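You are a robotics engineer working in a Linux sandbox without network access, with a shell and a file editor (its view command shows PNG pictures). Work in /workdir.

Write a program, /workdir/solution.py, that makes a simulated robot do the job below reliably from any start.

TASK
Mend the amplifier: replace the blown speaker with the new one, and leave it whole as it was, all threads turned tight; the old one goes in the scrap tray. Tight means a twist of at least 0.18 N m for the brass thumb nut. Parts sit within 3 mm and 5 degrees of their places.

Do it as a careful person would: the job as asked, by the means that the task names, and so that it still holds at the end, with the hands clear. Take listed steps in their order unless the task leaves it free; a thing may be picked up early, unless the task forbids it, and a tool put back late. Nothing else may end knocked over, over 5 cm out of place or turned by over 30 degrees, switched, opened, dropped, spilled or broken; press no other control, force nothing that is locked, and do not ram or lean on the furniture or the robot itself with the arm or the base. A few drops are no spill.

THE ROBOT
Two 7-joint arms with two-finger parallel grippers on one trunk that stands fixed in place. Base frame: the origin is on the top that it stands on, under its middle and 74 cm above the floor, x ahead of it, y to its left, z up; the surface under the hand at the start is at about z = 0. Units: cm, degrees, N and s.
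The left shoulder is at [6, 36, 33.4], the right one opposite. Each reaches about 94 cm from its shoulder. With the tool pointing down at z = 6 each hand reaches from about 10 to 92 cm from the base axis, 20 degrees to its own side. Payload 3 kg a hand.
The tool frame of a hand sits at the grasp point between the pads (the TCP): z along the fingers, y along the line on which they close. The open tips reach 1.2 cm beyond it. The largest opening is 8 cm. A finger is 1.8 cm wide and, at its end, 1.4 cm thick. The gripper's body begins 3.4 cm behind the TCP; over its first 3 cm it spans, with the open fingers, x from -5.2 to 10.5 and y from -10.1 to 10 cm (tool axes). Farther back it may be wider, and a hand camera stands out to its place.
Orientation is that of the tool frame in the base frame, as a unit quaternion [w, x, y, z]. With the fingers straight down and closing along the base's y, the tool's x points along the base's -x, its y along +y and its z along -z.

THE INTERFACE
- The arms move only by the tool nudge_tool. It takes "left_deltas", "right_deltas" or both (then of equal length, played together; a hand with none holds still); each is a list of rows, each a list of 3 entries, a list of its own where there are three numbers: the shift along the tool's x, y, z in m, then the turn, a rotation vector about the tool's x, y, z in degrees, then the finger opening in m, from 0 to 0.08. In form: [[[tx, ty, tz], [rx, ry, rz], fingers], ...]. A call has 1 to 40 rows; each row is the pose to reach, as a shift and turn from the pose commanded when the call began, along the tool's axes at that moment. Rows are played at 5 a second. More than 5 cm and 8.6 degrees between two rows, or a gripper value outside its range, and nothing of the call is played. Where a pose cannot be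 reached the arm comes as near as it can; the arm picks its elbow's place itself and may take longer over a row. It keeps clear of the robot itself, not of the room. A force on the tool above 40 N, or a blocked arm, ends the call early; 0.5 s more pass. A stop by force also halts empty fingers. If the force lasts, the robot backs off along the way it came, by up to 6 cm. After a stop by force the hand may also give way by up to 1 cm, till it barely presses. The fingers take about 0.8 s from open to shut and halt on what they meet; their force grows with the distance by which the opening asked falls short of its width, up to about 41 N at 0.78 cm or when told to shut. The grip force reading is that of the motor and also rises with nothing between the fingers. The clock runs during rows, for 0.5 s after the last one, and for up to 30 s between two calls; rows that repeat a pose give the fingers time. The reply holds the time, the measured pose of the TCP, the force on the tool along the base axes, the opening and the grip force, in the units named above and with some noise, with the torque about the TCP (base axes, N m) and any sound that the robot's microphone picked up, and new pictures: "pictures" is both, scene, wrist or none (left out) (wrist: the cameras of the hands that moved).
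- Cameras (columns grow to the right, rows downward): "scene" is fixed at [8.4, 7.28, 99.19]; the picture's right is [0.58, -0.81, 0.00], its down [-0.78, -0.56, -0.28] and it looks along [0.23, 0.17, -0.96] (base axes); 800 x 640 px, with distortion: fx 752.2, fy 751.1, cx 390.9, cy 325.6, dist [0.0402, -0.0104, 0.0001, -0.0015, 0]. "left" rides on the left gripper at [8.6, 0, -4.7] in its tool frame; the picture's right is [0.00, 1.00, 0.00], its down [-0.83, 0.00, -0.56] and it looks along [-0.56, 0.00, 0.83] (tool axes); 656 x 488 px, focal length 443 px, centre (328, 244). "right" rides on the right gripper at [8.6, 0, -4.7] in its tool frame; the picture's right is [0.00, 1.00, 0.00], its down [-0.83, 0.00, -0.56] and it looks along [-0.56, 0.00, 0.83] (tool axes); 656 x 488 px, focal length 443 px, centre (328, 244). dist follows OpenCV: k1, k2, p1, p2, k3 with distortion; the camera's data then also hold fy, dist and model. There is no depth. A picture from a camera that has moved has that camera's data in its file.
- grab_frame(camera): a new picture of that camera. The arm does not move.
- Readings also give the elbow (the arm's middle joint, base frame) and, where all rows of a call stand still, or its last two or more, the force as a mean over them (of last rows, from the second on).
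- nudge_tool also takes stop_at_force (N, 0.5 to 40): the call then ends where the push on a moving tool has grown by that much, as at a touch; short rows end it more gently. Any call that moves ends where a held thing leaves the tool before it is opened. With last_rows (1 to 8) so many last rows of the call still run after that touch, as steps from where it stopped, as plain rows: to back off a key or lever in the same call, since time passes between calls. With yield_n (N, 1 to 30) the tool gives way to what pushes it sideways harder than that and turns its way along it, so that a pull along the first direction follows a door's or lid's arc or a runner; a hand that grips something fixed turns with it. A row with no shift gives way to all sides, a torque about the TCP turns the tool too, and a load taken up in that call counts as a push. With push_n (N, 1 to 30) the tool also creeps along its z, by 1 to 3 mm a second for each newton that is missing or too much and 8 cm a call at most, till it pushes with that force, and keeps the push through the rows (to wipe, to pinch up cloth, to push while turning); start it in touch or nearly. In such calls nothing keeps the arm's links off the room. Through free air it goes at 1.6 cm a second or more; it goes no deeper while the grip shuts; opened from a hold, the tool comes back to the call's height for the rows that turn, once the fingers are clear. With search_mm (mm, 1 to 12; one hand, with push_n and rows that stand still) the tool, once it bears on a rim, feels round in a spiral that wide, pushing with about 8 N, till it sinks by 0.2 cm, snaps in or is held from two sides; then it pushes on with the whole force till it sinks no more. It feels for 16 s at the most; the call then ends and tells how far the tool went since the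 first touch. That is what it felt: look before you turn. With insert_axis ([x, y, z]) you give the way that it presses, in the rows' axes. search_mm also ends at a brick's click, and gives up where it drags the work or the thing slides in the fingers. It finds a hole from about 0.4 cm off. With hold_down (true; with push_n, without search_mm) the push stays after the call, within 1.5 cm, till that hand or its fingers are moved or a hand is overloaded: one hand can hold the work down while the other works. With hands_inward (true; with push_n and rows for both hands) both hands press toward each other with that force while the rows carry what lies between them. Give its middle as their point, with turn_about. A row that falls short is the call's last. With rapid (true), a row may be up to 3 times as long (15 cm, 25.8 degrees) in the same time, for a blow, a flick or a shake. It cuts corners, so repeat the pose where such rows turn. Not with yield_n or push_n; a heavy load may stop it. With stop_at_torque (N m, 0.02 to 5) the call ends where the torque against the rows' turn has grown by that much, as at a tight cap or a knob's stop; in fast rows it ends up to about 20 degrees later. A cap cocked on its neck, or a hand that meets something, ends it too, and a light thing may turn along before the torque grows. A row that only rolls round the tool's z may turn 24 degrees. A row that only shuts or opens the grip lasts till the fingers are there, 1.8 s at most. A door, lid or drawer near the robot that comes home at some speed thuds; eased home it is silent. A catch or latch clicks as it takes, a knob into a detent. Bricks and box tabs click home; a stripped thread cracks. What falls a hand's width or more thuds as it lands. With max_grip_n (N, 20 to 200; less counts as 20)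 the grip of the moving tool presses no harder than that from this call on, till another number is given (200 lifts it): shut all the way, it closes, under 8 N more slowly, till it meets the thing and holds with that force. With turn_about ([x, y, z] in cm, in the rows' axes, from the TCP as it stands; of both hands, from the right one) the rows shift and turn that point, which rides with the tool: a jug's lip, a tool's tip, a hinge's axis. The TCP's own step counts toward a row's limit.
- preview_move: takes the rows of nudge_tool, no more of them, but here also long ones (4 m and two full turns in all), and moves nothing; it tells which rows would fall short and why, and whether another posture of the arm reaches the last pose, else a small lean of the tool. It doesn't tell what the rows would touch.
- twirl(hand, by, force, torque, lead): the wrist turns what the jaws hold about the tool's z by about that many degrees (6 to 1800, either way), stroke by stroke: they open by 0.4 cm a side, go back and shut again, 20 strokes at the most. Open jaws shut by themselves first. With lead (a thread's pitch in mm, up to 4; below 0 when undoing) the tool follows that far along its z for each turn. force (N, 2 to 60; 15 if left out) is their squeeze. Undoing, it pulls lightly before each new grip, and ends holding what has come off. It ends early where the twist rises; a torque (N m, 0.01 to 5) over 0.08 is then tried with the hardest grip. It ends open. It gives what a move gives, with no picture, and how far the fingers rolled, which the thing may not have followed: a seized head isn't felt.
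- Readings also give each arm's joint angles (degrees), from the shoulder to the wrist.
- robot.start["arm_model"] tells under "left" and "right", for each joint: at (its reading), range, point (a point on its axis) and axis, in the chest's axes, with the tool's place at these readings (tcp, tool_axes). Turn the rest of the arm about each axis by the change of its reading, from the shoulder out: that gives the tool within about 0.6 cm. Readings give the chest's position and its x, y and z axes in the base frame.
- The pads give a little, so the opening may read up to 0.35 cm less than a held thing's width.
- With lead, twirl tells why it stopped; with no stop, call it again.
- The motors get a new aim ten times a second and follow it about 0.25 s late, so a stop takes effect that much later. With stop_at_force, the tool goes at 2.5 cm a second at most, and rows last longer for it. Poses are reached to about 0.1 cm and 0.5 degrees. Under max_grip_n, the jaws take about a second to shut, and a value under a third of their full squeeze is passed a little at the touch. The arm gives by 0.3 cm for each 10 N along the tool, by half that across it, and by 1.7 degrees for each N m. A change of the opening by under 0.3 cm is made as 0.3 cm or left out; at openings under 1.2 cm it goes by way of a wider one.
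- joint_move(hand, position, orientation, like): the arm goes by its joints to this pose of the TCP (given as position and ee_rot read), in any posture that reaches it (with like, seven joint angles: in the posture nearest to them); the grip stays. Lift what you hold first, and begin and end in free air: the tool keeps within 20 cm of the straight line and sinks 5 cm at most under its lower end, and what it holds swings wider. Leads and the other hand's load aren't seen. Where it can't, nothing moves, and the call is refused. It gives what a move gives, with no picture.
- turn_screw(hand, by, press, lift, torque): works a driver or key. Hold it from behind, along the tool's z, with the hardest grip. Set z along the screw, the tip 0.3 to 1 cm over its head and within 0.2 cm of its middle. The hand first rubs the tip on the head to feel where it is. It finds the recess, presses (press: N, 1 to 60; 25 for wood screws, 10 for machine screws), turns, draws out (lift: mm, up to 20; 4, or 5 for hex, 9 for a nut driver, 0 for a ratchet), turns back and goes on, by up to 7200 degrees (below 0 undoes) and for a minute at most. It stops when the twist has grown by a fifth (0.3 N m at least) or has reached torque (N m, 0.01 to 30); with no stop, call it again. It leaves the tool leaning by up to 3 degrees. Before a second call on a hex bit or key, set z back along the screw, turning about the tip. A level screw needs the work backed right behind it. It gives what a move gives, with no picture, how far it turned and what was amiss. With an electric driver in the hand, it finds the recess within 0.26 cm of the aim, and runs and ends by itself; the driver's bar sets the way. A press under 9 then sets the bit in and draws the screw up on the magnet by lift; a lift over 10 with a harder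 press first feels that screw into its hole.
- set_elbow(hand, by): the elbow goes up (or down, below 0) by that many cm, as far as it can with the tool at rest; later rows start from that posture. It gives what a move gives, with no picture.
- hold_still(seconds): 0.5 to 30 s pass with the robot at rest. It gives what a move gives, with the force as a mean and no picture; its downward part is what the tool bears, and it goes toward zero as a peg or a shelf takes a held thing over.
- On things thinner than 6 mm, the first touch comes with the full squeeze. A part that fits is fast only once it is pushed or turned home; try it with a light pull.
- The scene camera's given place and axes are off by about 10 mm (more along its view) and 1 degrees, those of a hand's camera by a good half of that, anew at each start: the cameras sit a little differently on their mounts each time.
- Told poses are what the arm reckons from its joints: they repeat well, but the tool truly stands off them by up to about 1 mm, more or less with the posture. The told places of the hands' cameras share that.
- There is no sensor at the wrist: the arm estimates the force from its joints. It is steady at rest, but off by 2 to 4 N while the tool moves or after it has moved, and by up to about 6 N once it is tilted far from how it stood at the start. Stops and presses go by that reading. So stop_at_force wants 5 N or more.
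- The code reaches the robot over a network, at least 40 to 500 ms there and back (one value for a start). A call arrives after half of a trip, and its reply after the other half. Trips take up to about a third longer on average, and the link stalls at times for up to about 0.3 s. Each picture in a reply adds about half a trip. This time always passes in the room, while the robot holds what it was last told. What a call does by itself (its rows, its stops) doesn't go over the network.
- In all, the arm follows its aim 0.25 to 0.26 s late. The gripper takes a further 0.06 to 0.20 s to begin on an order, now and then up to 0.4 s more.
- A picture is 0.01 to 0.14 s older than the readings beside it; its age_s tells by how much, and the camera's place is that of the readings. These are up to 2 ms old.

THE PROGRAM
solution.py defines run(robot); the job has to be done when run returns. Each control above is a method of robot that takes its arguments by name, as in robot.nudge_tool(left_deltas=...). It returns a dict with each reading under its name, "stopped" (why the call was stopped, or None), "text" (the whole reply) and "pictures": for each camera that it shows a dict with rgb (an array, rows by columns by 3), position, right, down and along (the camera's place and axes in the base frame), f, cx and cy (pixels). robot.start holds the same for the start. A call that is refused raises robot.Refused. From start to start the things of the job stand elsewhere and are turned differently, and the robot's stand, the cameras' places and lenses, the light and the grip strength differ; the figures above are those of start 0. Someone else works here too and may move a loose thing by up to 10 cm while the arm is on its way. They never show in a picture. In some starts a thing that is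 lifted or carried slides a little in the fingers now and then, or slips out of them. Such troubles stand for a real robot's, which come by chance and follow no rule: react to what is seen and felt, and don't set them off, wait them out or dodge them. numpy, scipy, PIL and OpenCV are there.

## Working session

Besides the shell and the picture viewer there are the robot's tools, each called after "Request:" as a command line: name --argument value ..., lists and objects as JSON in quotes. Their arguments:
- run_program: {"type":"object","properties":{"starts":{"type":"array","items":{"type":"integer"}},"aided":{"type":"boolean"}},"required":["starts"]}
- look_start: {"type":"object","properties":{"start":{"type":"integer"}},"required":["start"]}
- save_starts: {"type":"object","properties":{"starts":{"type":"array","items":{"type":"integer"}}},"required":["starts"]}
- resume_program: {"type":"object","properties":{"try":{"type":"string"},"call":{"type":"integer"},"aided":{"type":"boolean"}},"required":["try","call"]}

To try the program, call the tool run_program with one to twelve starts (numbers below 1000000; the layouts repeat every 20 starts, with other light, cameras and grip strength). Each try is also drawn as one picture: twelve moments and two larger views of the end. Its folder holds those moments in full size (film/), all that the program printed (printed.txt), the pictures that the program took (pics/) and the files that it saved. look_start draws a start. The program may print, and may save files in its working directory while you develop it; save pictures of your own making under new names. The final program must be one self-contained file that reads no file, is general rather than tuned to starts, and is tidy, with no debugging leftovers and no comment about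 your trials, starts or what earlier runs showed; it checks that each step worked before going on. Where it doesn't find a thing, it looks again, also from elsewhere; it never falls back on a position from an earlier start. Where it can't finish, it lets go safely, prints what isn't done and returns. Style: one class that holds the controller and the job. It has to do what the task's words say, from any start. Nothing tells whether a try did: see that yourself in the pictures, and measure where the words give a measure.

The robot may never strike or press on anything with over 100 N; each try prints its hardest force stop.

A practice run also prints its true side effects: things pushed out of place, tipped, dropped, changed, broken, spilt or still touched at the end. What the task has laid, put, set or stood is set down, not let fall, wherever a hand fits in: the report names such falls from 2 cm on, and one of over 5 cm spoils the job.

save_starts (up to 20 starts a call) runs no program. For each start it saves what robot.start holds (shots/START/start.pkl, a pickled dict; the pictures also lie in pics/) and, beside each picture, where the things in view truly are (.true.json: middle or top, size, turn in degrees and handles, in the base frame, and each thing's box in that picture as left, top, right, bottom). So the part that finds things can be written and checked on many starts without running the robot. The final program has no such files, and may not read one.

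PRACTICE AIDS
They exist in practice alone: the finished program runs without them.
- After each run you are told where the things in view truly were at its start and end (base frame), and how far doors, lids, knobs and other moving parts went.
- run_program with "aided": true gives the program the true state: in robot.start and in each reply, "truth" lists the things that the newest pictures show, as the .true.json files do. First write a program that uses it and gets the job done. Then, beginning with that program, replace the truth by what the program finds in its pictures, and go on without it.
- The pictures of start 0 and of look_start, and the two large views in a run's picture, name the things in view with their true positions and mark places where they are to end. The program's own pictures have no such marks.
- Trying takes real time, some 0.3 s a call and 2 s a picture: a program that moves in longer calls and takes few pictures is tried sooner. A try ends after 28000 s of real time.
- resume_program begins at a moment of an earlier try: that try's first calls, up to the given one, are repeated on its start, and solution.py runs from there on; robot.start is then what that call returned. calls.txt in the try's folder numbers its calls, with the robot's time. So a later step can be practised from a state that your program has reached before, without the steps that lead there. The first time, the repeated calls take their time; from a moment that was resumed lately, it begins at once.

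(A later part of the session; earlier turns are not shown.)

```bash
cd /workdir && sed -n 420,860p main.py
```

```text
                                     pose=self.upright(self.cabinet.pose) @ self.frame(-40.5, -40.5))
        self.front = np.percentile(self.apply(self.cabinet.pose, grid[bare > 0])[:, 0], 99)

    def off_board(self, points):
        return self.sample(self.board.away, self.apply(np.linalg.inv(self.board.pose), points)[..., 1::-1])[0]

    def in_cabinet(self, points):
        return (abs(self.apply(np.linalg.inv(self.cabinet.pose), points)[..., :2] - (2, 0)) < (8.5, 11)).all(-1)

    def ground(self, points):
        """The height of what lies below each point: the cabinet's floor, the tray's, the table or the board."""
        in_tray = (abs(self.apply(np.linalg.inv(self.tray.pose), points)[..., :2]) < 7.5).all(-1)
        return self.level + np.select([self.in_cabinet(points), in_tray, self.off_board(points) > 1.5],
                                      [FLOOR, TRAY_FLOOR, -BOARD])

    # ------------------------------------------------------------------ controller

    @property
    def level(self):
        """The height of the work board, as the working arm reckons it."""
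        return self.levels.get(self.hand, BOARD)

    def read(self, name):
        return self.reading[f'{self.hand}_{name}']

    def tool(self):
        w, x, y, z = self.read('ee_rot')
        return self.frame(*self.read('position'), *Rotation.from_quat([x, y, z, w]).as_rotvec(degrees=True))

    def shoulder(self, hand=None):
        return np.add(self.robot.start['arm_model'][hand or self.hand]['point'][0], self.robot.start['chest position'])

    def side(self):
        return 1 if self.hand == 'left' else -1

    def bearing(self, position):
        dx, dy, _ = position - self.shoulder()
        return np.degrees(np.arctan2(dy, dx))

    def middle_yaw(self, position):
        """The tool's heading there when the wrist is in the middle of its range."""
        return self.bearing(position) + self.side() * (WRIST_MIDDLE + self.swing[self.hand])

    def roll_of(self, pose):
        """How far the wrist is from the middle of its range at this pose of the tool."""
        return self.wrap(self.heading(pose) - self.middle_yaw(pose[:3, 3]))

    def rolled(self):
        """How far the wrist is from the middle of its range now."""
        return self.side() * (self.read('joint angles')[6] - WRIST_MIDDLE)

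    def range_to(self, pose, hand=None):
        return np.linalg.norm((pose[:3, 3] - self.shoulder(hand))[:2])

    def other_hand(self):
        return 'left' if self.hand == 'right' else 'right'

    def play(self, rows, **options):
        """Plays rows of (shift, turn, opening); True if they ran to their end."""
        deltas = [[[float(v) / 100 for v in shift], [float(v) for v in turn], opening / 100]
                  for shift, turn, opening in rows]
        self.reading = self.robot.nudge_tool(**{f'{self.hand}_deltas': deltas}, **options)
        self.opening[self.hand] = rows[-1][2]
        if self.held is not None and self.read('finger_gap') < self.held.width - 0.6:
            part, self.held = self.held, None
            part.pose = self.upright(self.tool() @ self.grip)
            part.pose[2, 3] = self.level
            raise LookupError(f'the {part.name} slipped out of the fingers')
        return not self.reading['stopped']

    def jaws(self, opening, **options):
        self.play([((0, 0, 0), (0, 0, 0), opening)], **options)

    def snapshot(self):
        self.jaws(self.opening[self.hand], pictures='wrist')
        self.idle_force = self.read('contact_force')[2]
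        return self.view_of(self.reading['pictures'][self.hand], self.tool(), self.read('finger_gap'))

    def load(self):
        """How much harder the tool is pulled down than in free air, where the last picture was taken."""
        return self.idle_force - self.read('contact_force')[2]

    def move(self, goal, step=3.0, **options):
        """Moves the tool straight to a pose, rolling the way that the wrist allows; True unless stopped."""
        start = self.tool()
        turn = self.middle_yaw(goal[:3, 3]) - self.middle_yaw(start[:3, 3]) - self.rolled()
        turn += self.wrap(self.heading(goal) - self.heading(start) - turn)
        lean = Rotation.from_matrix((self.frame(rz=turn) @ start)[:3, :3].T @ goal[:3, :3]).as_rotvec(degrees=True)
        shift = (goal - start)[:3, 3]
        count = int(max(np.linalg.norm(shift) / step, (abs(turn) + np.linalg.norm(lean)) / 8)) + 1
        path = []
        for part in np.linspace(0, 1, count + 1):
            path.append(self.frame(rz=part * turn) @ start @ self.frame(0, 0, 0, *(part * lean)))
            path[-1][:3, 3] = start[:3, 3] + part * shift
        for first in range(0, count, 40):
            steps = [np.linalg.inv(path[first]) @ pose for pose in path[first + 1:first + 41]]
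            rows = [(each[:3, 3], Rotation.from_matrix(each[:3, :3]).as_rotvec(degrees=True), self.opening[self.hand])
                    for each in steps]
            if not self.play(rows, **options):
                return False
        return True

    def raised(self, pose, height):
        return self.frame(z=height) @ pose

    def travel(self, goal):
        """Goes up, across above everything on the board, and down to a pose in free air; after a bump, warily."""
        clear = self.level + HIGHEST + 1.8 + (self.held.rise if self.held is not None else TIP)
        below, drop = clear - self.tool()[2, 3], clear - goal[2, 3]
        stops = [self.raised(self.tool(), below)] if below > 0.5 else []
        stops.append(self.raised(goal, drop) if drop > 0.5 else goal)
        if not all(self.move(pose, **({'stop_at_force': 15} if self.wary else {})) for pose in stops):
            self.wary = True
            raise LookupError('the arm was stopped on its way')
        if drop > 0.5 and self.feel(goal, 12) > 0.5:
            raise LookupError('the arm could not go down')

    def feel(self, goal, force, overshoot=0.0):
        """Moves slowly up or down to a pose while the way is free; returns how far short the tool ends.

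        With an overshoot, a touch is expected at the pose, and the tool creeps up to so far past it.
        """
        for _ in range(4):
            before = self.tool()[2, 3]
            free = self.move(self.raised(goal, -overshoot), 0.2 if overshoot else 0.4, stop_at_force=force)
            short = (self.tool()[2, 3] - goal[2, 3]) * np.sign(before - goal[2, 3])
            if free or short < 0.15 or abs(before - self.tool()[2, 3]) < 0.08:
                break
        return short

    def roll(self, angle, opening, sink=0.0, pace=22, **options):
        """Sets the jaws and then rolls the tool, clockwise as seen from above, sinking by so much."""
        count = int(abs(angle) / pace) + 1
        rows = [((0, 0, sink * k / count), (0, 0, angle * k / count), opening) for k in range(count + 1)]
        return self.play(rows, **options)

    def rise(self):
        self.move(self.raised(self.tool(), max(0, REST_HEIGHT - self.tool()[2, 3])))

    def set_posture(self, swing):
        """High above the work, puts the elbow straight up, or swings it inward by this angle."""
        self.rise()
        position = self.tool()[:3, 3]
        x, y, z, w = Rotation.from_matrix(self.downward(position, self.bearing(position))[:3, :3]).as_quat()
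        like = [-self.side() * self.bearing(position) - 0.95 * swing, -20 - 0.85 * swing, 0.75 * swing,
                self.read('joint angles')[3], 0.7 * swing, 80, -0.6 * swing]
        try:
            self.reading = self.robot.joint_move(hand=self.hand, position=position.tolist(),
                                                 orientation=[w, x, y, z], like=[float(a) for a in like])
            self.swing[self.hand] = swing
        except self.robot.Refused as refusal:
            print(f'The arm keeps its posture: {refusal}')

    def keep_swing(self):
        """Lowers a swung elbow that has crept up again."""
        excess = self.read('elbow')[2] - self.shoulder()[2] - 22
        if self.swing[self.hand] and excess > 2:
            self.reading = self.robot.set_elbow(hand=self.hand, by=-float(excess))

    def rest(self):
        """Takes the hand up and out to its own side; False if it doesn't get there."""
        self.rise()
        position = (self.shoulder()[0] + 34, self.cabinet.pose[1, 3] + 42 * self.side(), REST_HEIGHT)
        self.move(self.downward(position, 0))
        if self.swing[self.hand] or abs(self.read('joint angles')[2]) > 45:
            self.set_posture(0)
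        return np.linalg.norm(self.tool()[:3, 3] - position) < 8

    def make_way_for(self, hand):
        if hand != self.hand and not any(self.rest() for _ in range(3)):
            raise RuntimeError(f'the {self.hand} arm cannot get out of the way')
        self.hand = hand

    def use(self, hand):
        """Makes this hand the working one."""
        self.make_way_for(hand)
        if hand not in self.mount:
            self.calibrate()

    # ------------------------------------------------------------------ planning

    def hands_for(self, pose):
        """The hand that works best at a place, and the other one."""
        return sorted(('left', 'right'), key=lambda hand: max(3 * (self.range_to(pose, hand) - 68),
                                                              45 - self.range_to(pose, hand)))

    def obstacles(self, without=None):
        things = [self.cabinet, self.tray, self.bar, self.old, self.new, *self.nuts]
        points = [self.apply(thing.pose, thing.body[:, :3]) for thing in things
                  if thing is not without and thing.pose is not None]
        points.append(self.apply(self.cabinet.pose, [(0, y, STUD_TOP) for y in (-STUD_Y, STUD_Y)]))
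        return np.vstack(points)

    def crowding(self, tool, obstacles, opening):
        """0 if the hand has room at this pose, and more than CROWDED if it would touch something."""
        x, y, z = self.apply(np.linalg.inv(tool), obstacles).T
        box, *blocks = (np.max([near - x, x - far, abs(y) - side], axis=0)[z < -depth].min(initial=9)
                        for near, far, side, depth in (HAND_BOX, *HAND_BLOCKS))
        fingers = np.maximum(abs(x) - 1.05, abs(y) - opening / 2 - 1.5 - 0.3 * (TIP - z))[z < TIP].min(initial=9)
        return sum(10 * max(0, 0.5 - room) + np.clip(1.0 - spare, 0, 1.5)
                   for room, spare in ((min(blocks) - 0.2, box - 0.3), (fingers, fingers)))

    def strain(self, tool, obstacles=NOWHERE, opening=0.0):
        """How unfit a pose of the tool is: 0 if it is in easy reach and the hand has room."""
        reach = np.linalg.norm(self.apply(tool, (0, 0, -FLANGE)) - self.shoulder())
        cost = max(0, 35 - reach) / 3 + max(0, reach - 78) + max(0, abs(self.roll_of(tool)) - ROLL_RANGE)
        cost += max(0, CRAMPED - self.range_to(tool, self.other_hand())) / 3
        corners = self.apply(tool, HAND_CORNERS)
        cost += max(0, np.minimum(corners[:, 0] - self.front - 1, 30 - corners[:, 2]).max())
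        return cost + self.crowding(tool, obstacles, opening)

    def grasp(self, part, pose, turn, lean=0.0, shift=0.0, lift=0.0):
        """The tool's pose for gripping a part; a leaning hand stays higher, as a corner of its fingers dips."""
        dip = 0.9 * abs(np.sin(np.radians(lean))) - TIP * (1 - np.cos(np.radians(lean)))
        return self.downward(self.apply(pose, (0, shift, part.rise + dip + lift)), self.heading(pose) + turn, lean)

    def best_grasp(self, part, goal=None, grips=((0, 0, 0),)):
        """The way to grip a part that suits both where it lies and where it is to go."""
        obstacles = self.obstacles(part)
        poses = [part.pose] if goal is None or not part.period else [part.pose, goal]

        def cost(way):
            _, lean, shift, _ = way
            return abs(lean) / 100 + abs(shift) / 10 + sum(
                self.strain(tool, obstacles, part.open) + (self.roll_of(tool) / 200) ** 2
                for tool in (self.grasp(part, pose, *way) for pose in poses))

        turns = (90, 270) if part is self.bar else range(0, 360, 10)
        return self.grasp(part, part.pose, *min(((turn, *grip) for turn in turns for grip in grips), key=cost))

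    def free_place(self, part, taken=NOWHERE, reserved=NOWHERE):
        """A bare place on the board, near the part's own, where the hand has room to set it down.

        The part keeps away from taken and from reserved points, the hand only from taken ones.
        """
        rim = np.c_[part.sketch[:, :2] + 0.4 * part.sketch[:, 4:6], np.zeros(len(part.sketch))]
        obstacles = np.vstack([self.obstacles(part), taken])
        avoided = np.vstack([obstacles, reserved])[:, :2]
        best, lowest = None, np.inf
        for x, y in np.argwhere(self.board.bare):
            for yaw in (0, 90) if part is self.bar else (0,):
                local = self.frame(x + 0.5, y + 0.5, rz=yaw)
                pose = self.board.pose @ local
                cost = np.linalg.norm((pose - part.pose)[:2, 3]) / 10
                if cost > lowest or not self.sample(self.board.bare, self.apply(local, rim)[:, 1::-1])[0].all():
                    continue
                if np.linalg.norm(self.apply(pose, rim)[:, None, :2] - avoided, axis=2).min() < 0.8:
                    continue
                for turn in (90, 270) if part is self.bar else range(0, 360, 30):
                    tool = self.grasp(part, pose, turn)
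                    total = cost + self.strain(tool, obstacles, part.open) + abs(self.roll_of(tool)) / 300
                    if total < lowest:
                        best, lowest = pose, total
        if best is None:
            raise RuntimeError(f'there is no room on the board for the {part.name}')
        return best

    def viewpoint(self, target, distance, yaw, lean):
        """The tool's pose from which the hand camera looks at a point."""
        tool = self.downward((0, 0, 0), yaw, lean)
        along = self.apply(tool @ self.frame(ry=-CAMERA_LEAN), UP)
        tool[:3, 3] = target - distance * along - self.apply(tool, CAMERA_AT)
        return tool

    def look(self, target, distance, yaws=range(0, 360, 30), lean=CAMERA_LEAN):
        """Takes a picture of a point, from the easiest of the given headings."""
        roll = self.roll_of(self.tool())
        options = [(self.viewpoint(target, distance, yaw, each), abs(each - lean) / 30)
                   for yaw in yaws for each in (0, 17, CAMERA_LEAN)]
        self.travel(min(options, key=lambda o: self.strain(o[0]) + o[1] + abs(self.roll_of(o[0]) - roll) / 200)[0])
        return self.snapshot()

    # ------------------------------------------------------------------ finding things

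    def calibrate(self):
        """Finds how this hand's camera sits on its mount, from pictures of the cabinet from several sides."""
        self.mount[self.hand] = np.zeros(6)
        sightings = []
        for roll, lean, distance in ((-45, 34, 44), (-45, 34, 25), (-125, 0, 25), (-45, 17, 28), (45, 0, 26),
                                     (130, 0, 34), (130, 17, 25)):
            middle = self.apply(self.cabinet.pose, (2, 0, HIGHEST))
            view = self.look(middle, distance, [self.middle_yaw(middle) - self.side() * roll], lean)
            fit = self.spot(view, self.cabinet, self.upright(self.cabinet.pose), 2.9, 4, UNCALIBRATED)
            if fit is None:
                sightings = []
                self.find(self.cabinet)
                continue
            sightings.append(fit.edges)
            self.solve_mount(sightings)
        if len(sightings) < 4:
            del self.mount[self.hand]
            raise LookupError('the cabinet was seen from too few sides')

    def solve_mount(self, sightings):
        guess = self.upright(self.cabinet.pose)

        def residuals(values):
            mount, pose = self.frame(*values[:6]), guess @ self.frame(*values[6:9], rz=values[9])
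            misses = [self.misses(edges, pose, edges.view.told @ mount) for edges in sightings]
            return np.r_[0.25 * self.soften(np.concatenate(misses), 2.5) * 2.5, values[:6] / 0.6,
                         (pose[2, 3] - BOARD) / 0.2]

        values = least_squares(residuals, np.r_[self.mount[self.hand], np.zeros(4)], max_nfev=60).x
        self.mount[self.hand] = values[:6]
        self.cabinet.pose = guess @ self.frame(*values[6:9], rz=values[9])
        self.levels[self.hand] = self.cabinet.pose[2, 3]

    def find(self, thing, turn=180):
        """Looks for a thing at its last known place, then over the board and all round; returns the picture."""
        last = self.upright(self.cabinet.pose if thing.pose is None else thing.pose)
        last[2, 3] = self.level
        to_middle = (self.cabinet.pose - last)[:2, 3]
        for distance, shift in ((34, (0, 0)), (46, (0, 0)), (46, to_middle), (40, (0, 16)), (40, (0, -16)),
                                (40, (-10, 0)), (28, (0, 0)), (34, to_middle)):
            guess = self.frame(*shift) @ last
            view = self.look(guess[:3, 3], distance)
            for shape in thing.shapes:
                vars(thing).update(shape)
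                if self.spot(view, thing, guess, 30, 45 if thing is self.cabinet else turn):
                    return view
        raise RuntimeError(f'the {thing.name} was not found')

    def survey(self):
        """Finds the cabinet, the tray and room on the board."""
        guess = self.board_in_scene()
        places = ([] if guess is None else [guess]) + [np.array([35, y, BOARD]) for y in (0, 30, -30)]
        whole = SimpleNamespace(**vars(self.cabinet))
        whole.sketch = np.vstack([whole.sketch, self.moved(self.bar.sketch[::2], lift=BAR_LEVEL)])
        for place in places:
            self.cabinet.pose = self.frame(*place)
            looker, self.hand = self.hands_for(self.cabinet.pose)
            self.make_way_for(looker)
            self.rise()
            if self.spot(self.look(place, 48, [0]), whole, self.frame(*place), 20, 180, UNCALIBRATED):
                break
        else:
            raise RuntimeError('the amplifier was not found')
        self.cabinet.pose = whole.pose
        self.worker = self.hands_for(whole.pose)[0]
        self.use(self.worker)
        view = self.look(self.apply(self.cabinet.pose, (2, 0, 0)), 50, [self.heading(self.cabinet.pose)])
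        for thing in (self.tray, self.new):
            if not self.spot(view, thing, self.upright(self.cabinet.pose), 36, thing.period / 2):
                self.find(thing, thing.period / 2)
        self.map_board(view)
        self.rest()
        for part in (self.old, self.bar, *self.nuts):
            part.pose, part.located = self.seat(part), True
        self.new.located = False

    def seat(self, part):
        """Where a part belongs in the cabinet."""
        if self.is_nut(part):
            return self.cabinet.pose @ self.frame(0, part.stud, NUT_LEVEL)
        return self.cabinet.pose @ self.frame(z=BAR_LEVEL if part is self.bar else FLOOR)

    def misfit(self, part):
        """How far a part is from its seat: sideways, in height, turned and tilted."""
        error = np.linalg.inv(self.seat(part)) @ part.pose
        turn = self.wrap(self.heading(error), 180 if part is self.bar else 360) if part.period else 0
        return np.array([np.hypot(*error[:2, 3]), abs(error[2, 3]), abs(turn), self.tilt(error)])

    def is_seated(self, part):
        return (self.misfit(part) < (0.25, 0.3, 3.5, 4)).all()

    def is_scrapped(self):
        return (abs((np.linalg.inv(self.tray.pose) @ self.old.pose)[:3, 3]) < (2.6, 2.6, 1.2)).all()

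    # ------------------------------------------------------------------ handling parts

    def resting(self, part):
        """The part's pose, upright and on the surface that it evidently stands on."""
        pose = self.upright(part.pose)
        levels = np.array([self.level, self.ground(pose[:3, 3]), self.seat(part)[2, 3]])
        if abs(levels - pose[2, 3]).min() < 0.3:
            pose[2, 3] = levels[abs(levels - pose[2, 3]).argmin()]
        return pose

    def approach(self, part, goal):
        """Brings the open hand above a part and sees that it is there; returns the pose to grip it in."""
        part.pose = expected = self.resting(part)
        tool = self.best_grasp(part, goal)
        view = self.hover(part, tool)
        if not self.spot(view, part, expected, 1.5, 10) or np.linalg.norm((part.pose - expected)[:3, 3]) > 1.0:
            raise LookupError(f'the {part.name} is not where it was')
        part.pose = self.resting(part)
        return part.pose @ np.linalg.inv(expected) @ tool

    def hover(self, part, tool):
        self.opening[self.hand], part.located = part.open, False
        self.travel(self.raised(tool, HOVER))
        return self.snapshot()

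    def take(self, part, tool):
        """Lowers the open fingers round a part, shuts them and lifts it."""
        part.located = False
        if self.feel(tool, 8) < 0.65:
            self.jaws(part.squeeze)
            if abs(self.read('finger_gap') - part.width) < 0.3:
                if not self.lift(part):
                    raise LookupError(f'the {part.name} is stuck')
                return
            self.jaws(part.open)
        self.move(self.raised(self.tool(), HOVER))
        raise LookupError(f'the fingers missed the {part.name}')

    def lift(self, part):
        """Lifts the part that the fingers have shut on clear of where it was; False if it doesn't come alone."""
        start = self.tool()
        self.held, self.grip = part, np.linalg.inv(start) @ part.pose
        if self.feel(self.raised(start, 2.8), 14) < 0.5 and self.load() < 9:
            return True
        self.feel(start, 14)
        self.release()
        return False

    def locate(self, part):
        """Turns to the hand that is to take a part, and looks for the part unless it is known where it lies."""
        if part is not self.new:
            self.use(self.worker)
        elif not self.in_cabinet(part.pose[:3, 3]):
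            self.use(self.hands_for(part.pose)[0])
        if not part.located:
            self.find(part)

    def is_awkward(self, part):
        """Whether an upright hand can't take a part as it lies."""
        if self.in_cabinet(part.pose[:3, 3]):
            return self.is_nut(part)
        if part.magnet:
            return self.range_to(part.pose) < CRAMPED
        return part.toppled or self.strain(self.best_grasp(part), self.obstacles(part), part.open) > CROWDED

    def pick(self, part, goal):
        if self.held is part:
            return
        self.locate(part)
        if self.is_awkward(part):
            self.draw_out(part)
            self.locate(part)
        if part.magnet and self.range_to(goal) < CRAMPED:
```

```bash
cd /workdir && sed -n 860,1300p main.py
```

```text
        if part.magnet and self.range_to(goal) < CRAMPED:
            self.set_posture(SWING)
        self.take(part, self.approach(part, goal))

    def draw_out(self, part):
        """Moves an awkwardly lying part to a free place."""
        part.pose = self.resting(part)
        tool = self.best_grasp(part, None, part.awkward_grips)
        if part.toppled or self.is_nut(part) and self.strain(tool, self.obstacles(part), part.open) > CROWDED:
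            self.drag(part)
            raise LookupError(f'the {part.name} lay where the fingers could not take it')
        self.hover(part, tool)
        self.take(part, tool)
        self.park(part)

    def way_out(self, nut, obstacles):
        """The shift that gives a nut most room; one that stands on its rim has to go along its axis."""
        def cost(shift):
            path = nut.pose[:3, 3] + np.outer((0.25, 0.5, 0.75, 1), shift)
            gaps = np.linalg.norm(path[:, None, :2] - obstacles[:, :2], axis=-1).min(1)
            askew = abs(shift @ nut.pose[:3, 0]) / np.linalg.norm(shift) if nut.toppled else 0
            strain = min(self.strain(self.grasp(nut, self.frame(*path[-1]), turn, *grip), obstacles, nut.open)
                         for turn in range(0, 360, 30) for grip in nut.awkward_grips)
            return 40 * np.maximum(0, 1.3 - gaps).sum() + 20 * askew + strain + np.linalg.norm(
                path[-1] - nut.place[:3, 3]) / 3

        return min(np.vstack([self.circle(length, 0, 0, ANY, 16)[:, :3] for length in (2, 3.5)]), key=cost)

    def drag(self, nut):
        """Presses the shut fingertips on a nut and drags it aside, which tips it over if it stands on its rim."""
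        obstacles = self.obstacles(nut)
        shift = self.frame(*self.way_out(nut, obstacles))
        top = self.apply(nut.pose, (nut.outline[:, 2].max() + TIP) * UP)
        offsets = self.circle(0.5 if nut.toppled else 1.0, 0, 0, ANY, 8)[:, :2] * (1, 1.6)
        tool = min((self.downward(top, yaw) @ self.frame(*offset) for yaw in range(0, 360, 15)
                    for offset in ((0, 0), *offsets)),
                   key=lambda tool: self.strain(tool, obstacles) + self.strain(shift @ tool, obstacles))
        self.opening[self.hand], nut.located = 0.0, False
        self.travel(self.raised(tool, 1.0))
        push = max(1.0, 4.5 + self.read('contact_force')[2])
        if self.feel(tool, 5, 0.4) < 0.5:
            self.move(shift @ self.tool(), 0.2, push_n=push)
        self.move(self.raised(self.tool(), HOVER))

    def turn_over(self, nut):
        """Rocks the held nut onto its rim and on to its other face, up on the scrapped speaker where there is room."""
        self.find(self.old)
        nut.place = stand = self.raised(self.resting(self.old), MAGNET_TOP)
        self.park(nut)
        self.set_posture(0)
        obstacles, nut.located = self.obstacles(nut), False

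        def round_middle(yaw, lean, height, depth):
            return self.downward(stand[:3, 3] + height * UP, yaw, lean) @ self.frame(z=-depth)

        yaws = self.bearing(stand[:3, 3]) - self.side() * np.arange(110, 170, 10)
        yaw = min(yaws, key=lambda yaw: self.strain(round_middle(yaw, 60, 1.35, 1.05), obstacles, nut.open))
        self.travel(round_middle(yaw, 0, HOVER, 0))
        for lean, height, depth in ((60, 0.6, 1.05), (35, 1.285, 0.6)):
            before, after = round_middle(yaw, -23, height, depth), round_middle(yaw, lean, 1.35, depth)
            self.move(self.raised(before, 1.5))
            self.take(nut, before)
            self.move(self.raised(after, 2.5))
            if self.feel(after, 6, 0.15) > 0.4:
                raise LookupError('the hand could not rock the nut')
            self.held = None
            self.jaws(nut.open)
        self.move(self.raised(self.tool(), HOVER))

    def release(self):
        """Opens the fingers, rises and returns a picture of the part."""
        part, self.held = self.held, None
        part.pose = self.tool() @ self.grip
        self.jaws(self.read('finger_gap') + 1.2)
        self.move(self.raised(self.tool(), HOVER), 1.5)
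        return self.snapshot()

    def carry(self, goal):
        """Brings the held part to a pose and looks how it lies in the fingers; returns the picture."""
        part = self.held
        self.travel(goal @ np.linalg.inv(self.grip))
        view = self.snapshot()
        if not self.measure_grip(view):
            self.park(part)
            raise LookupError(f'the {part.name} did not lie in the fingers as it should')
        return view

    def park(self, part):
        """Lowers the held part onto its place outside the cabinet till it stands, and lets go."""
        if part.place is None:
            part.place = self.free_place(part)
        obstacles = self.obstacles(part)

        def cost(pose):
            tool = pose @ np.linalg.inv(self.grip)
            return self.strain(tool, obstacles, part.open) + abs(self.roll_of(tool) - self.rolled()) / 300

        goal = min((part.place @ self.frame(rz=turn) for turn in range(0, 360, 180 if part is self.bar else 10)),
                   key=cost)
        self.travel(self.raised(goal, 3.5) @ np.linalg.inv(self.grip))
        slack = 0.8 if self.measure_grip(self.snapshot()) else 2.5
        tool = goal @ np.linalg.inv(self.grip)
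        self.feel(self.raised(tool, 1.0), 7)
        if self.feel(tool, 7, 0.6) > slack:
            self.move(self.raised(self.tool(), HOVER))
            part.place = self.free_place(part, self.apply(goal, part.outline[:, :3]))
            raise LookupError(f'something is in the way of the {part.name}')
        if not self.spot(self.release(), part, goal, 1.5, 10):
            self.find(part)

    def line_up(self, part, height):
        """Holds a part above its seat and measures both, in one picture if it can; returns the tool's goal."""
        if not self.spot_cabinet(self.carry(self.raised(self.turned_seat(part), height))):
            self.find(self.cabinet)
            self.spot_cabinet(self.carry(self.raised(self.turned_seat(part), height)))
        return self.turned_seat(part) @ np.linalg.inv(self.grip)

    def sits(self, part, view):
        """Whether a part is on its seat, by this picture or else by one from farther off."""
        if not (self.spot_cabinet(view) and self.spot(view, part, self.seat(part), 1.5, 10)):
            if not self.spot(self.find(self.cabinet), part, self.seat(part), 1.5, 10):
                return False
        return self.is_seated(part)

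    def turned_seat(self, part):
        """The held part's goal; a nut is turned so that the wrist has room to screw it on."""
        seat = self.upright(self.seat(part))
        if self.is_nut(part):
            seat = seat @ self.frame(rz=70 - self.roll_of(seat @ np.linalg.inv(self.grip)))
        return seat

    # ------------------------------------------------------------------ threads

    def thread_holds(self, nut):
        """Pulls lightly at the gripped nut to feel whether it is on the thread."""
        start, pulled = self.tool()[2, 3], 0
        for pull in (0.3, 0.1, 0.1, 0.15, 0.15):
            pulled += pull
            self.play([((0, 0, -pull), (0, 0, 0), nut.squeeze)] * 2)
            if self.tool()[2, 3] - start > 0.2:
                return False
            if self.load() > 5:
                break
        self.play([((0, 0, pulled), (0, 0, 0), nut.squeeze)])
        return True

    def round_nut(self, nut, level, yaw):
        """The pose of the tool round a nut whose foot is at this level of its stud."""
        return self.downward(self.apply(self.cabinet.pose, (0, nut.stud, level + nut.rise)), yaw)

    def regrip(self, nut, level, roll):
        """Opens the fingers and rolls them round the nut to the start of a stroke."""
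        self.roll(self.rolled() - roll, nut.open)
        if not self.move(self.round_nut(nut, level, self.heading(self.tool()))):
            raise LookupError('the hand was stopped at the nut')

    def reach_nut(self, nut):
        """Brings the open fingers round a nut on its stud; returns the level of the nut's foot."""
        self.use(self.worker)
        self.opening[self.hand] = nut.open
        for _ in range(3):
            yaw = self.middle_yaw(self.seat(nut)[:3, 3])
            self.travel(self.raised(self.round_nut(nut, NUT_LEVEL, yaw), 5))
            view = self.snapshot()
            if self.spot_cabinet(view) and self.spot(view, nut, self.seat(nut), 0.8, 0) and self.misfit(nut)[0] < 0.5:
                level = np.clip((np.linalg.inv(self.cabinet.pose) @ nut.pose)[2, 3], NUT_LEVEL, THREAD_START)
                if self.feel(self.round_nut(nut, level, yaw), 8) < 0.35:
                    return level
            self.find(self.cabinet)
        raise LookupError('the fingers could not be brought round the nut')

    def unscrew(self, nut):
        level = self.reach_nut(nut)
        for _ in range(16):
            self.regrip(nut, level, -STROKE / 2)
            self.roll(-STROKE, nut.squeeze, -PITCH * STROKE / 360)
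            if abs(self.read('finger_gap') - nut.width) > 0.3:
                break
            if not self.thread_holds(nut):
                nut.pose = self.upright(self.tool() @ self.frame(z=nut.rise, ry=180))
                nut.on_stud = nut.located = False
                if self.lift(nut):
                    return
                nut.on_stud = True
                break
            level = min(THREAD_START, level + PITCH * STROKE / 360)
        self.jaws(nut.open)
        raise LookupError('the nut did not come off')

    def thread_takes(self, nut, deeper=0.0):
        """Gives the nut half a turn on its stud; for a deeper try it is first turned back."""
        if deeper:
            self.roll(-180, nut.squeeze, deeper)
        self.roll(180, nut.squeeze, PITCH / 2)
        return self.thread_holds(nut)

    def start_on_stud(self, nut):
        """Slips the held nut over its stud and turns it till the thread has taken it."""
        for dx, dy in OFFSETS:
            tool = self.raised(self.line_up(nut, 3.5), THREAD_START - NUT_LEVEL) @ self.frame(dx, dy)
            if np.linalg.norm(self.grip[:3, 3] - nut.rise * UP) > 0.16:
                self.park(nut)
                raise LookupError('the nut has slid in the fingers')
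            self.move(self.raised(tool, 1.3), 1.0)
            self.move(self.raised(tool, 0.65), 0.3)
            self.move(self.raised(tool, -0.08), 0.15)
            slipped_over = self.tool()[2, 3] - tool[2, 3] < 0.27
            if slipped_over and (self.thread_takes(nut) or self.thread_takes(nut, deeper=0.55)):
                self.held, nut.on_stud = None, True
                return
            self.feel(self.raised(self.tool(), 1.5), 12)
            if slipped_over:
                self.turn_over(nut)
                raise LookupError('the thread did not take the nut that way up')
        self.park(nut)
        raise LookupError('the nut did not find its stud')

    def run_down(self, nut, level, angle):
        """Turns a nut on by one stroke, as long as it goes easily; returns the level that it has come to."""
        self.regrip(nut, level, STROKE / 2)
        sink = min(PITCH * angle / 360, level - NUT_LEVEL)
        return level - sink if self.roll(angle, nut.squeeze, sink, stop_at_torque=0.3) else NUT_LEVEL

    def twist(self, nut):
        """Turns the gripped nut on till it prises the jaws apart, and lets go; returns the twist that it bore."""
        narrowest = np.inf
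        for _ in range(16):
            self.roll(4, nut.squeeze)
            narrowest = min(narrowest, self.read('finger_gap'))
            if narrowest < nut.width and self.read('finger_gap') > narrowest + 0.05:
                loaded = self.read('moment')[2]
                self.jaws(nut.open)
                return loaded - self.read('moment')[2]
        return 0.0

    def leave(self, nut):
        self.jaws(nut.open)
        self.move(self.raised(self.tool(), 4), 1.5)
        nut.pose = self.seat(nut)

    # ------------------------------------------------------------------ the job

    def in_tray(self):
        return self.frame(*self.tray.pose[:2, 3], self.level + TRAY_FLOOR, rz=self.heading(self.old.pose))

    def plan_places(self):
        """Chooses where the bar and the nuts will wait; the bar comes last and leaves first."""
        taken = self.apply(self.in_tray(), self.old.body[:, :3])
        self.bar.place = self.free_place(self.bar, taken)
        fingers = self.box(-3.7, 3.7, 1.2, 0, 0, ANY, 0, 0.5)
        reserved = self.apply(self.bar.place, np.vstack([self.bar.body, fingers])[:, :3])
        for nut in self.nuts:
            nut.place = self.free_place(nut, taken, reserved)
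            taken = np.vstack([taken, self.apply(nut.place, nut.body[:, :3])])

    def put_aside(self, part):
        """Takes a part to its waiting place, unless it has come to lie there."""
        if self.held is not part:
            self.locate(part)
            if not part.toppled and np.linalg.norm((part.pose - part.place)[:3, 3]) < 0.7:
                return
        self.pick(part, part.place)
        self.park(part)

    def is_buried(self, nut):
        """Whether a loose nut has fallen into the cabinet or out of sight, so that the bar has to come off first."""
        if self.held is nut:
            return False
        try:
            self.locate(nut)
        except RuntimeError:
            return True
        return self.in_cabinet(nut.pose[:3, 3]) and nut.pose[2, 3] < self.level + BAR_LEVEL - 1

    def take_off_nut(self, nut):
        if nut.on_stud:
            self.unscrew(nut)
        if not self.is_buried(nut):
            self.put_aside(nut)

    def gather_nuts(self):
        for nut in self.nuts:
            self.attempt(self.put_aside, nut)

    def scrap_old(self):
        self.old.place = self.in_tray()
        self.pick(self.old, self.old.place)
        view = self.carry(self.frame(*(5 * self.tool()[:2, 0]), 11) @ self.old.place)
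        if not self.spot(view, self.tray, self.upright(self.tray.pose), 2.9, 8):
            self.find(self.tray)
        self.old.place = self.in_tray()
        self.park(self.old)
        if not self.is_scrapped():
            raise LookupError('the blown speaker does not stand in the tray')

    def fit_part(self, part):
        """Puts the new speaker on its seat, or the clamp bar over the studs."""
        self.pick(part, self.seat(part))
        foot = FLOOR if part is self.new else BAR_LEVEL
        for dx, dy in OFFSETS[:8]:
            tool = self.line_up(part, HIGHEST + 2 - foot) @ self.frame(dx, dy)
            meeting = 1.0 if part is self.new else STUD_TOP - foot
            self.feel(self.raised(tool, meeting + 1.2), 10)
            self.keep_swing()
            self.move(self.raised(tool, meeting + 0.35), 0.3)
            if self.feel(tool, 11, 0.25) < 0.3:
                if not self.sits(part, self.release()):
                    raise LookupError(f'the {part.name} does not sit right')
                return
            self.feel(self.raised(tool, meeting + 1.2), 14)
        raise LookupError(f'the {part.name} does not go down')

    def fit_nut(self, nut):
        if nut.on_stud:
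            return
        if self.is_buried(nut):
            self.to_do[1:1] = self.opening_up() + self.closing_up()
            return
        self.pick(nut, self.seat(nut))
        self.start_on_stud(nut)
        level = THREAD_START - PITCH / 2
        while level > NUT_LEVEL + 2 * PITCH:
            level = self.run_down(nut, level, STROKE)
        self.leave(nut)

    def tighten_nut(self, nut):
        level = self.reach_nut(nut)
        for _ in range(12):
            level = self.run_down(nut, level, STROKE - 65)
            if level < NUT_LEVEL + 0.01 and self.twist(nut) > TIGHT:
                return self.leave(nut)
        self.leave(nut)
        raise LookupError('the nut did not come tight')

    def inspect(self):
        """Looks over the finished work."""
        view = self.find(self.cabinet)
        for part in (self.new, *self.nuts):
            if not self.sits(part, view):
                raise LookupError(f'the {part.name} does not sit right')
        self.find(self.old)
        self.find(self.tray)
        if not self.is_scrapped():
            self.scrap_old()

    def attempt(self, step, *arguments):
        """Does a step, and does it again when something went amiss."""
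        for _ in range(ATTEMPTS):
            try:
                return step(*arguments)
            except LookupError as trouble:
                print(f'{str(trouble).capitalize()}.')
        raise RuntimeError('a step failed again and again')

    def let_go(self):
        """Sets down what the hand holds, or opens it, and takes the hand away."""
        try:
            if self.held is not None:
                self.park(self.held)
        except (LookupError, RuntimeError):
            pass
        self.held = None
        self.jaws(min(8.0, self.read('finger_gap') + 1.1))

    def opening_up(self):
        return [('take off the first nut', self.take_off_nut, self.nuts[0]),
                ('take off the second nut', self.take_off_nut, self.nuts[1]),
                ('take off the clamp bar', self.put_aside, self.bar)]

    def closing_up(self):
        return [('have both nuts at hand', self.gather_nuts),
                ('fit the clamp bar', self.fit_part, self.bar),
                ('fit the second nut', self.fit_nut, self.nuts[1]),
                ('fit the first nut', self.fit_nut, self.nuts[0])]

    def mend(self):
        first, second = self.nuts
        self.to_do = [
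            ('find the amplifier', self.survey),
            ('find room for the parts', self.plan_places),
            *self.opening_up(),
            ('put the blown speaker in the tray', self.scrap_old),
            ('clear the cabinet', self.gather_nuts),
            ('fit the new speaker', self.fit_part, self.new),
            *self.closing_up(),
            ('tighten the first nut', self.tighten_nut, first),
            ('tighten the second nut', self.tighten_nut, second),
            ('check the first nut', self.tighten_nut, first),
            ('look over the work', self.inspect),
        ]
        try:
            while self.to_do:
                self.attempt(*self.to_do[0][1:])
                self.to_do.pop(0)
            print('The amplifier is mended.')
        except (RuntimeError, self.robot.Refused) as trouble:
            print(f'Stopped: {trouble}. Not done: {"; ".join(step[0] for step in self.to_do)}.')
            self.let_go()
        self.rest()


def run(robot):
    AmplifierRepair(robot).mend()
```

```bash
cd /workdir && ls; ls runs 2>/dev/null | head -5; cat dev/sum.sh; cat dev/res.py; cat dev/wrap.py; cat dev/build.sh
```

```text
dev
main.py
out
pics
runs
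shots
solution.py
start0
tools
002_start0
003_start0
004_start0
005_start1
006_start1
for r in "$@"; do f=runs/$r/log.txt; echo $r tw $(grep "# twist" $f | awk '{printf "%.2f ", $3}') "| nut" $(grep -c "grip thumb nut" $f) "bar" $(grep -c "grip clamp" $f) "old" $(grep -c "grip blown" $f) "new" $(grep -c "grip new" $f) "reach" $(grep -c "out of reach" $f) "spotF" $(grep -c "# spot.* False" $f) "cabF" $(grep -c "# cab False" $f) $(grep "misfit new" $f | head -1 | cut -c24-); done
import sys,glob,re,os
for d in sorted(glob.glob('/workdir/runs/%s_*'%sys.argv[1])):
    print(os.path.basename(d), os.listdir(d) if len(sys.argv)>2 else '', open(d+'/printed.txt').read().replace('\n',' / ')[:900])

# ---------------- development wrapper (not in the final file)
import pickle as _pk, time as _tm, traceback as _tb, zlib as _z
np.set_printoptions(precision=2, suppress=True, linewidth=200)
class _Spy:
    def __init__(s, r): s.r = r; s.start = r.start; s.Refused = r.Refused; s.log = []; s.n = 0; s.views = []
    def __getattr__(s, name):
        f = getattr(s.r, name)
        def g(**k):
            out = f(**k); s.n += 1
            extra = [l for l in out['text'].split('\n') if l and not l.startswith(('left_', 'right_', 'chest', 'clock'))]
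            h = 'left' if 'left_deltas' in k or k.get('hand') == 'left' else 'right'
            o = {a: b for a, b in k.items() if 'deltas' not in a}
            if h + '_position' in out:
                s.log.append('%d t=%.1f %s %s n=%d %s p=%s F=%s M=%s gap=%s g=%s j=%s el=%s %s' % (s.n, out['clock'], h[0], name[:5], len(k.get(h + '_deltas', [])), o, out[h + '_position'], out[h + '_contact_force'], out[h + '_moment'], out[h + '_finger_gap'], out[h + '_grasp_force'], [round(j) for j in out[h + '_joint angles']], [round(e) for e in out[h + '_elbow']], ' | '.join(extra)[:400]))
            return out
        return g
def _ps(T):
    if T is None: return 'None'
    return '%s%s' % (T[:3, 3], Rotation.from_matrix(T[:3, :3]).as_euler('xyz', degrees=True).round(1))
class _Dev(AmplifierRepair):
    def say(s, *a): s.robot.log.append('   # ' + ' '.join(str(x) for x in a))
    def snapshot(s):
        v = super().snapshot(); p = s.reading['pictures'][s.hand]
        s.robot.views.append(dict(n=s.robot.n, hand=s.hand, pic={k: x for k, x in p.items() if k != 'rgb'}, png=cv2.imencode('.jpg', p['rgb'], [1, 97, cv2.IMWRITE_JPEG_SAMPLING_FACTOR, cv2.IMWRITE_JPEG_SAMPLING_FACTOR_444])[1], tool=v.tool, gap=v.gap, mount=s.mount.get(s.hand, np.zeros(6)).copy(), held=s.held and s.held.name, grip=s.grip, level=s.level, truth=s.reading.get('truth'),
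            poses={k: t.pose for k, t in dict(cab=s.cabinet, tray=s.tray, bar=s.bar, old=s.old, new=s.new, n0=s.nuts[0], n1=s.nuts[1]).items()}))
        if s.reading.get('truth'): s.say('truth', [(t['name'][:7], t['centre'], t['yaw'], t['tilt']) for t in s.reading['truth'] if 'centre' in t and t['name'][:5] in ('brass', 'clamp', 'blown', 'new s', 'pract')])
        return v
    def fit(s, *a):
        f = super().fit(*a); s._f = f; s._sh = getattr(s, '_sh', []) + ['%.2f/%d' % (f.share, f.edges.seen)]; return f
    def spot(s, view, thing, *a):
        s._sh = []; r = super().spot(view, thing, *a); s.say('spot', thing.name, bool(r), _ps(s._f.pose if not r else thing.pose), s._sh); return r
    def spot_cabinet(s, view):
        s._sh = []; r = super().spot_cabinet(view); s.say('cab', r, _ps(s._f.pose), s._sh); return r
    def measure_grip(s, view):
        s._sh = []
        try: return super().measure_grip(view)
        finally: s.say('grip', s.held.name, _ps(s.grip @ s.frame(ry=180)), s._sh)
    def solve_mount(s, S):
        super().solve_mount(S); s.say('mount', s.mount[s.hand], _ps(s.cabinet.pose), [round(float(np.median(abs(s.misses(e, s.cabinet.pose, e.view.told @ s.frame(*s.mount[s.hand]))))), 2) for e in S])
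    def misfit(s, part):
        r = super().misfit(part); s.say('misfit', part.name, r); return r
    def twist(s, *a):
        r = super().twist(*a); s.say('twist', r, s.read('finger_gap')); return r
    def attempt(s, step, *a):
        def logged(*a):
            s.say('STEP', step.__name__, s.robot.n)
            try: return step(*a)
            except Exception as e: s.say('TROUBLE', repr(e)); print('at call', s.robot.n, step.__name__, end=': '); raise
        return super().attempt(logged, *a)
def run(robot):
    spy = _Spy(robot); job = _Dev(spy); t = _tm.process_time()
    try:
        job.mend()
        _after(job)
    except Exception: print(_tb.format_exc()[-900:])
    finally:
        open('log.txt', 'w').write('\n'.join(spy.log)); _pk.dump(spy.views, open('views.pkl', 'wb')); print('cpu', round(_tm.process_time() - t))
def _after(job): pass
cd /workdir; cat main.py dev/wrap.py $1 > solution.py; python -c "import ast;ast.parse(open('solution.py').read())"; python -m pyflakes main.py 2>/dev/null
```

```bash
cd /workdir && ls runs | awk -F_ '{print $1}' | uniq -c | tr '\n' ' '; echo; for d in runs/0[0-3][0-9]_*; do if grep -q "slipped out\|slid in\|did not lie" $d/printed.txt 2>/dev/null; then if ! grep -q "x_drop\|_Dropper\|dropped on purpose" $d/solution.py 2>/dev/null; then echo "$(basename $d): $(grep -h "slipped out\|slid in\|did not lie" $d/printed.txt | cut -c1-90 | tr '\n' '/')"; fi; fi; done; ls runs/032_start39; cat dev/x_drop.py
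```

```text
      1 002       1 003       1 004       1 005       1 006       2 007       1 008       1 009       1 010       1 011       1 012       1 013       2 014       4 015       6 016      12 017       1 018       6 019       2 020       1 021       2 022       1 023       2 024       6 025       1 026       6 027       3 028       1 029       2 030       3 031      10 032 
015_start14: at call 193 fit_new: The new speaker slipped out of the fingers./at call 217 fit_new: The new speaker slipped out of the fingers./
017_start32: at call 211 fit_new: The new speaker slipped out of the fingers./
017_start33: at call 200 fit_new: The new speaker slipped out of the fingers./at call 279 fit_nut: The thumb nut slipped out of the fingers./
017_start36: at call 272 fit_nut: The thumb nut slipped out of the fingers./
017_start39: at call 78 take_off_nut: The thumb nut slipped out of the fingers./at call 87 take_off_nut: The thumb nut slipped out of the fingers./at call 97 take_off_nut: The thumb nut slipped out of the fingers./at call 107 take_off_nut: The thumb nut slipped out of the fingers./
019_start30: at call 90 take_off_nut: The thumb nut slipped out of the fingers./
019_start38: at call 67 take_off_nut: The thumb nut slipped out of the fingers./
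025_start3: at call 125 put_aside: The thumb nut slipped out of the fingers./
028_start5: at call 98 put_aside: The thumb nut slipped out of the fingers./
030_start4: at call 143 put_aside: The clamp bar slipped out of the fingers./
031_start12: at call 374 fit_nut: The nut has slid in the fingers./
031_start4: at call 132 take_off_nut: The thumb nut slipped out of the fingers./the thumb nut slipped out of the fingers/at call 324 fit_nut: The thumb nut did not lie in the fingers as it should./
031_start9: at call 67 take_off_nut: The thumb nut slipped out of the fingers./
032_start38: at call 191 fit_part: The new speaker slipped out of the fingers./at call 216 fit_part: The new speaker slipped out of the fingers./
032_start39: at call 274 fit_nut: The thumb nut slipped out of the fingers./at call 287 fit_nut: The thumb nut slipped out of the fingers./
032_start4: at call 191 fit_part: The new speaker slipped out of the fingers./
calls.txt
film
film.png
log.txt
pics
printed.txt
solution.py
views.pkl

def _truth(s, name):
    return [(t['centre'], t['yaw'], t['tilt']) for t in s._truth if t['name'].startswith(name) and 'centre' in t]
_snap = _Dev.snapshot
def _snapshot(s):
    v = _snap(s); s._truth = s.reading.get('truth') or []
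    if getattr(s, '_report', None): print('   landed', _truth(s, s._report)); s._report = None
    return v
_Dev.snapshot = _snapshot
def _drop(s, part, x, y, z, name, lean=0, dx=0, dy=0):
    s.attempt(s.pick, part, part.place if part.place is not None else part.pose)
    t = s.downward((x, y, z), s.heading(s.tool()), lean)
    s.travel(t)
    d = np.linalg.inv(t)[:3, :3] @ (dx, dy, 0)
    s.held = None
    s.play([(d * k, (0, 0, 0), part.squeeze if k < 1 else part.open) for k in (0, 1, 2)])
    part.pose = s.frame(x, y, s.level); part.located = False; s._report = name
    print('drop', x, y, z, 'call', s.robot.n)
def _mend(s):
    s.attempt(s.survey); s.attempt(s.plan_places)
    nut = s.nuts[0]
    s.attempt(s.take_off_nut, nut)
    try:
        for a in _DROPS:
            _drop(s, nut, *a)
            s.attempt(s.put_aside, nut)
            print('   back', s.robot.n, _truth(s, 'brass'))
        s.attempt(s.fit_nut, nut); s.attempt(s.tighten_nut, nut)
    except RuntimeError as e: print(e); s.let_go()
    s.rest()
_Dev.mend = _mend
_DROPS = [(28, 5.0, 12.5, "brass"), (26, 6.9, 12.5, "brass"), (22.6, 20, 12.5, "brass"), (29.2, 0, 12.5, "brass"), (31, 6.0, 12.5, "brass"), (27, 10.5, 12.5, "brass")]
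```

```bash
cd /workdir && for r in 017_start33 017_start36 017_start39 019_start30 019_start38 025_start3 028_start5 031_start4 031_start9 032_start39; do echo == $r; grep -B2 "TROUBLE.*nut slipped" runs/$r/log.txt | grep -v "^--" | grep -v "#" | sed -E 's/ F=.*gap=/ gap=/; s/ j=.*el=\[[^]]*\]//' | cut -c1-170; done
```

```text
== 017_start33
278 t=573.1 r nudge n=7 {'stop_at_force': 14} p=[25.86, -3.98, 5.15] gap=2.5 g=32.9 right joints allow a turn about the tool's z of: [110.0, -320.0]
279 t=574.4 r nudge n=3 {} p=[25.92, -3.91, 12.0] gap=1.45 g=0.1 right joints allow a turn about the tool's z of: [60.0, -260.0] | stopped in row 3 (right hand): the held
== 017_start36
271 t=574.3 r nudge n=1 {} p=[26.18, -4.97, 2.49] gap=2.34 g=32.2 right joints allow a turn about the tool's z of: [110.0, -320.0]
272 t=576.5 r nudge n=7 {'stop_at_force': 14} p=[26.17, -4.97, 5.24] gap=1.55 g=0.0 right joints allow a turn about the tool's z of: [110.0, -320.0] | stopped in row 7 (r
== 017_start39
77 t=183.7 l nudge n=19 {} p=[22.83, -4.88, 11.96] gap=2.35 g=41.6 left joints allow a turn about the tool's z of: [230.0, -130.0]
78 t=184.8 l nudge n=3 {} p=[22.88, -4.96, 6.2] gap=1.35 g=0.1 left joints allow a turn about the tool's z of: [230.0, -180.0] | stopped in row 3 (left hand): the held th
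86 t=194.5 l nudge n=7 {'stop_at_force': 14} p=[22.92, -5.08, 5.32] gap=2.45 g=37.8 left joints allow a turn about the tool's z of: [220.0, -190.0]
87 t=195.8 l nudge n=3 {} p=[22.92, -5.11, 12.0] gap=1.55 g=0.1 left joints allow a turn about the tool's z of: [220.0, -140.0] | stopped in row 3 (left hand): the held t
96 t=206.8 l nudge n=3 {} p=[22.88, -4.99, 11.96] gap=2.35 g=33.7 left joints allow a turn about the tool's z of: [230.0, -130.0]
97 t=207.9 l nudge n=3 {} p=[22.79, -5.06, 6.21] gap=1.55 g=0.1 left joints allow a turn about the tool's z of: [230.0, -180.0] | stopped in row 3 (left hand): the held t
106 t=218.9 l nudge n=3 {} p=[22.77, -4.93, 12.09] gap=2.5 g=39.9 left joints allow a turn about the tool's z of: [210.0, -150.0]
107 t=220.2 l nudge n=3 {} p=[22.92, -4.95, 11.95] gap=1.55 g=0.0 left joints allow a turn about the tool's z of: [230.0, -130.0] | heard: thud | stopped in row 3 (left h
== 019_start30
89 t=212.9 r nudge n=7 {'stop_at_force': 14} p=[30.26, 25.62, 13.16] gap=2.35 g=33.5 right joints allow a turn about the tool's z of: [330.0, -30.0]
90 t=216.5 r nudge n=32 {} p=[27.64, 11.8, 12.76] gap=1.34 g=0.2 right joints allow a turn about the tool's z of: [220.0, -140.0] | stopped in row 14 (right hand): the he
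== 019_start38
66 t=166.9 r nudge n=8 {'stop_at_force': 14} p=[29.94, 12.07, 13.31] gap=2.34 g=38.0 right joints allow a turn about the tool's z of: [350.0, -50.0]
67 t=170.6 r nudge n=34 {} p=[27.98, 4.6, 12.71] gap=1.52 g=0.1 right joints allow a turn about the tool's z of: [200.0, -160.0] | stopped in row 15 (right hand): the hel
== 025_start3
124 t=281.7 r nudge n=1 {} p=[37.04, 13.83, 4.43] gap=2.32 g=35.7 right joints allow a turn about the tool's z of: [270.0, -120.0] | stops so far: 1, the hardest at 40 N
125 t=282.8 r nudge n=7 {'stop_at_force': 14} p=[37.06, 13.74, 5.18] gap=1.5 g=0.0 right joints allow a turn about the tool's z of: [270.0, -120.0] | stops so far: 1, the
== 028_start5
98 t=217.7 r nudge n=7 {'stop_at_force': 7} p=[25.94, -3.86, 3.5] gap=1.49 g=0.0 right joints allow a turn about the tool's z of: [290.0, -140.0]
== 031_start4
131 t=279.0 r nudge n=12 {} p=[23.87, -8.0, 12.62] gap=2.35 g=30.1 right joints allow a turn about the tool's z of: [250.0, -110.0]
132 t=280.8 r nudge n=17 {'stop_at_force': 12} p=[23.86, -8.1, 9.97] gap=1.46 g=0.1 right joints allow a turn about the tool's z of: [250.0, -70.0] | heard: thud | stoppe
== 031_start9
66 t=157.4 r nudge n=7 {'stop_at_force': 14} p=[29.92, 12.17, 13.13] gap=2.46 g=36.6 right joints allow a turn about the tool's z of: [330.0, -40.0]
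67 t=160.3 r nudge n=12 {} p=[26.45, -2.25, 12.51] gap=1.48 g=0.1 right joints allow a turn about the tool's z of: [250.0, -70.0] | heard: thud | stopped in row 11 (right
== 032_start39
273 t=564.4 r nudge n=1 {} p=[26.19, -4.01, 2.41] gap=2.45 g=41.1 right joints allow a turn about the tool's z of: [110.0, -320.0]
274 t=565.8 r nudge n=7 {'stop_at_force': 14} p=[26.18, -4.01, 4.34] gap=1.5 g=0.1 right joints allow a turn about the tool's z of: [110.0, -320.0] | stopped in row 5 (ri
287 t=593.0 r nudge n=23 {} p=[27.43, -0.18, 12.68] gap=1.5 g=0.0 right joints allow a turn about the tool's z of: [100.0, -220.0] | heard: thud | stopped in row 18 (righ
```

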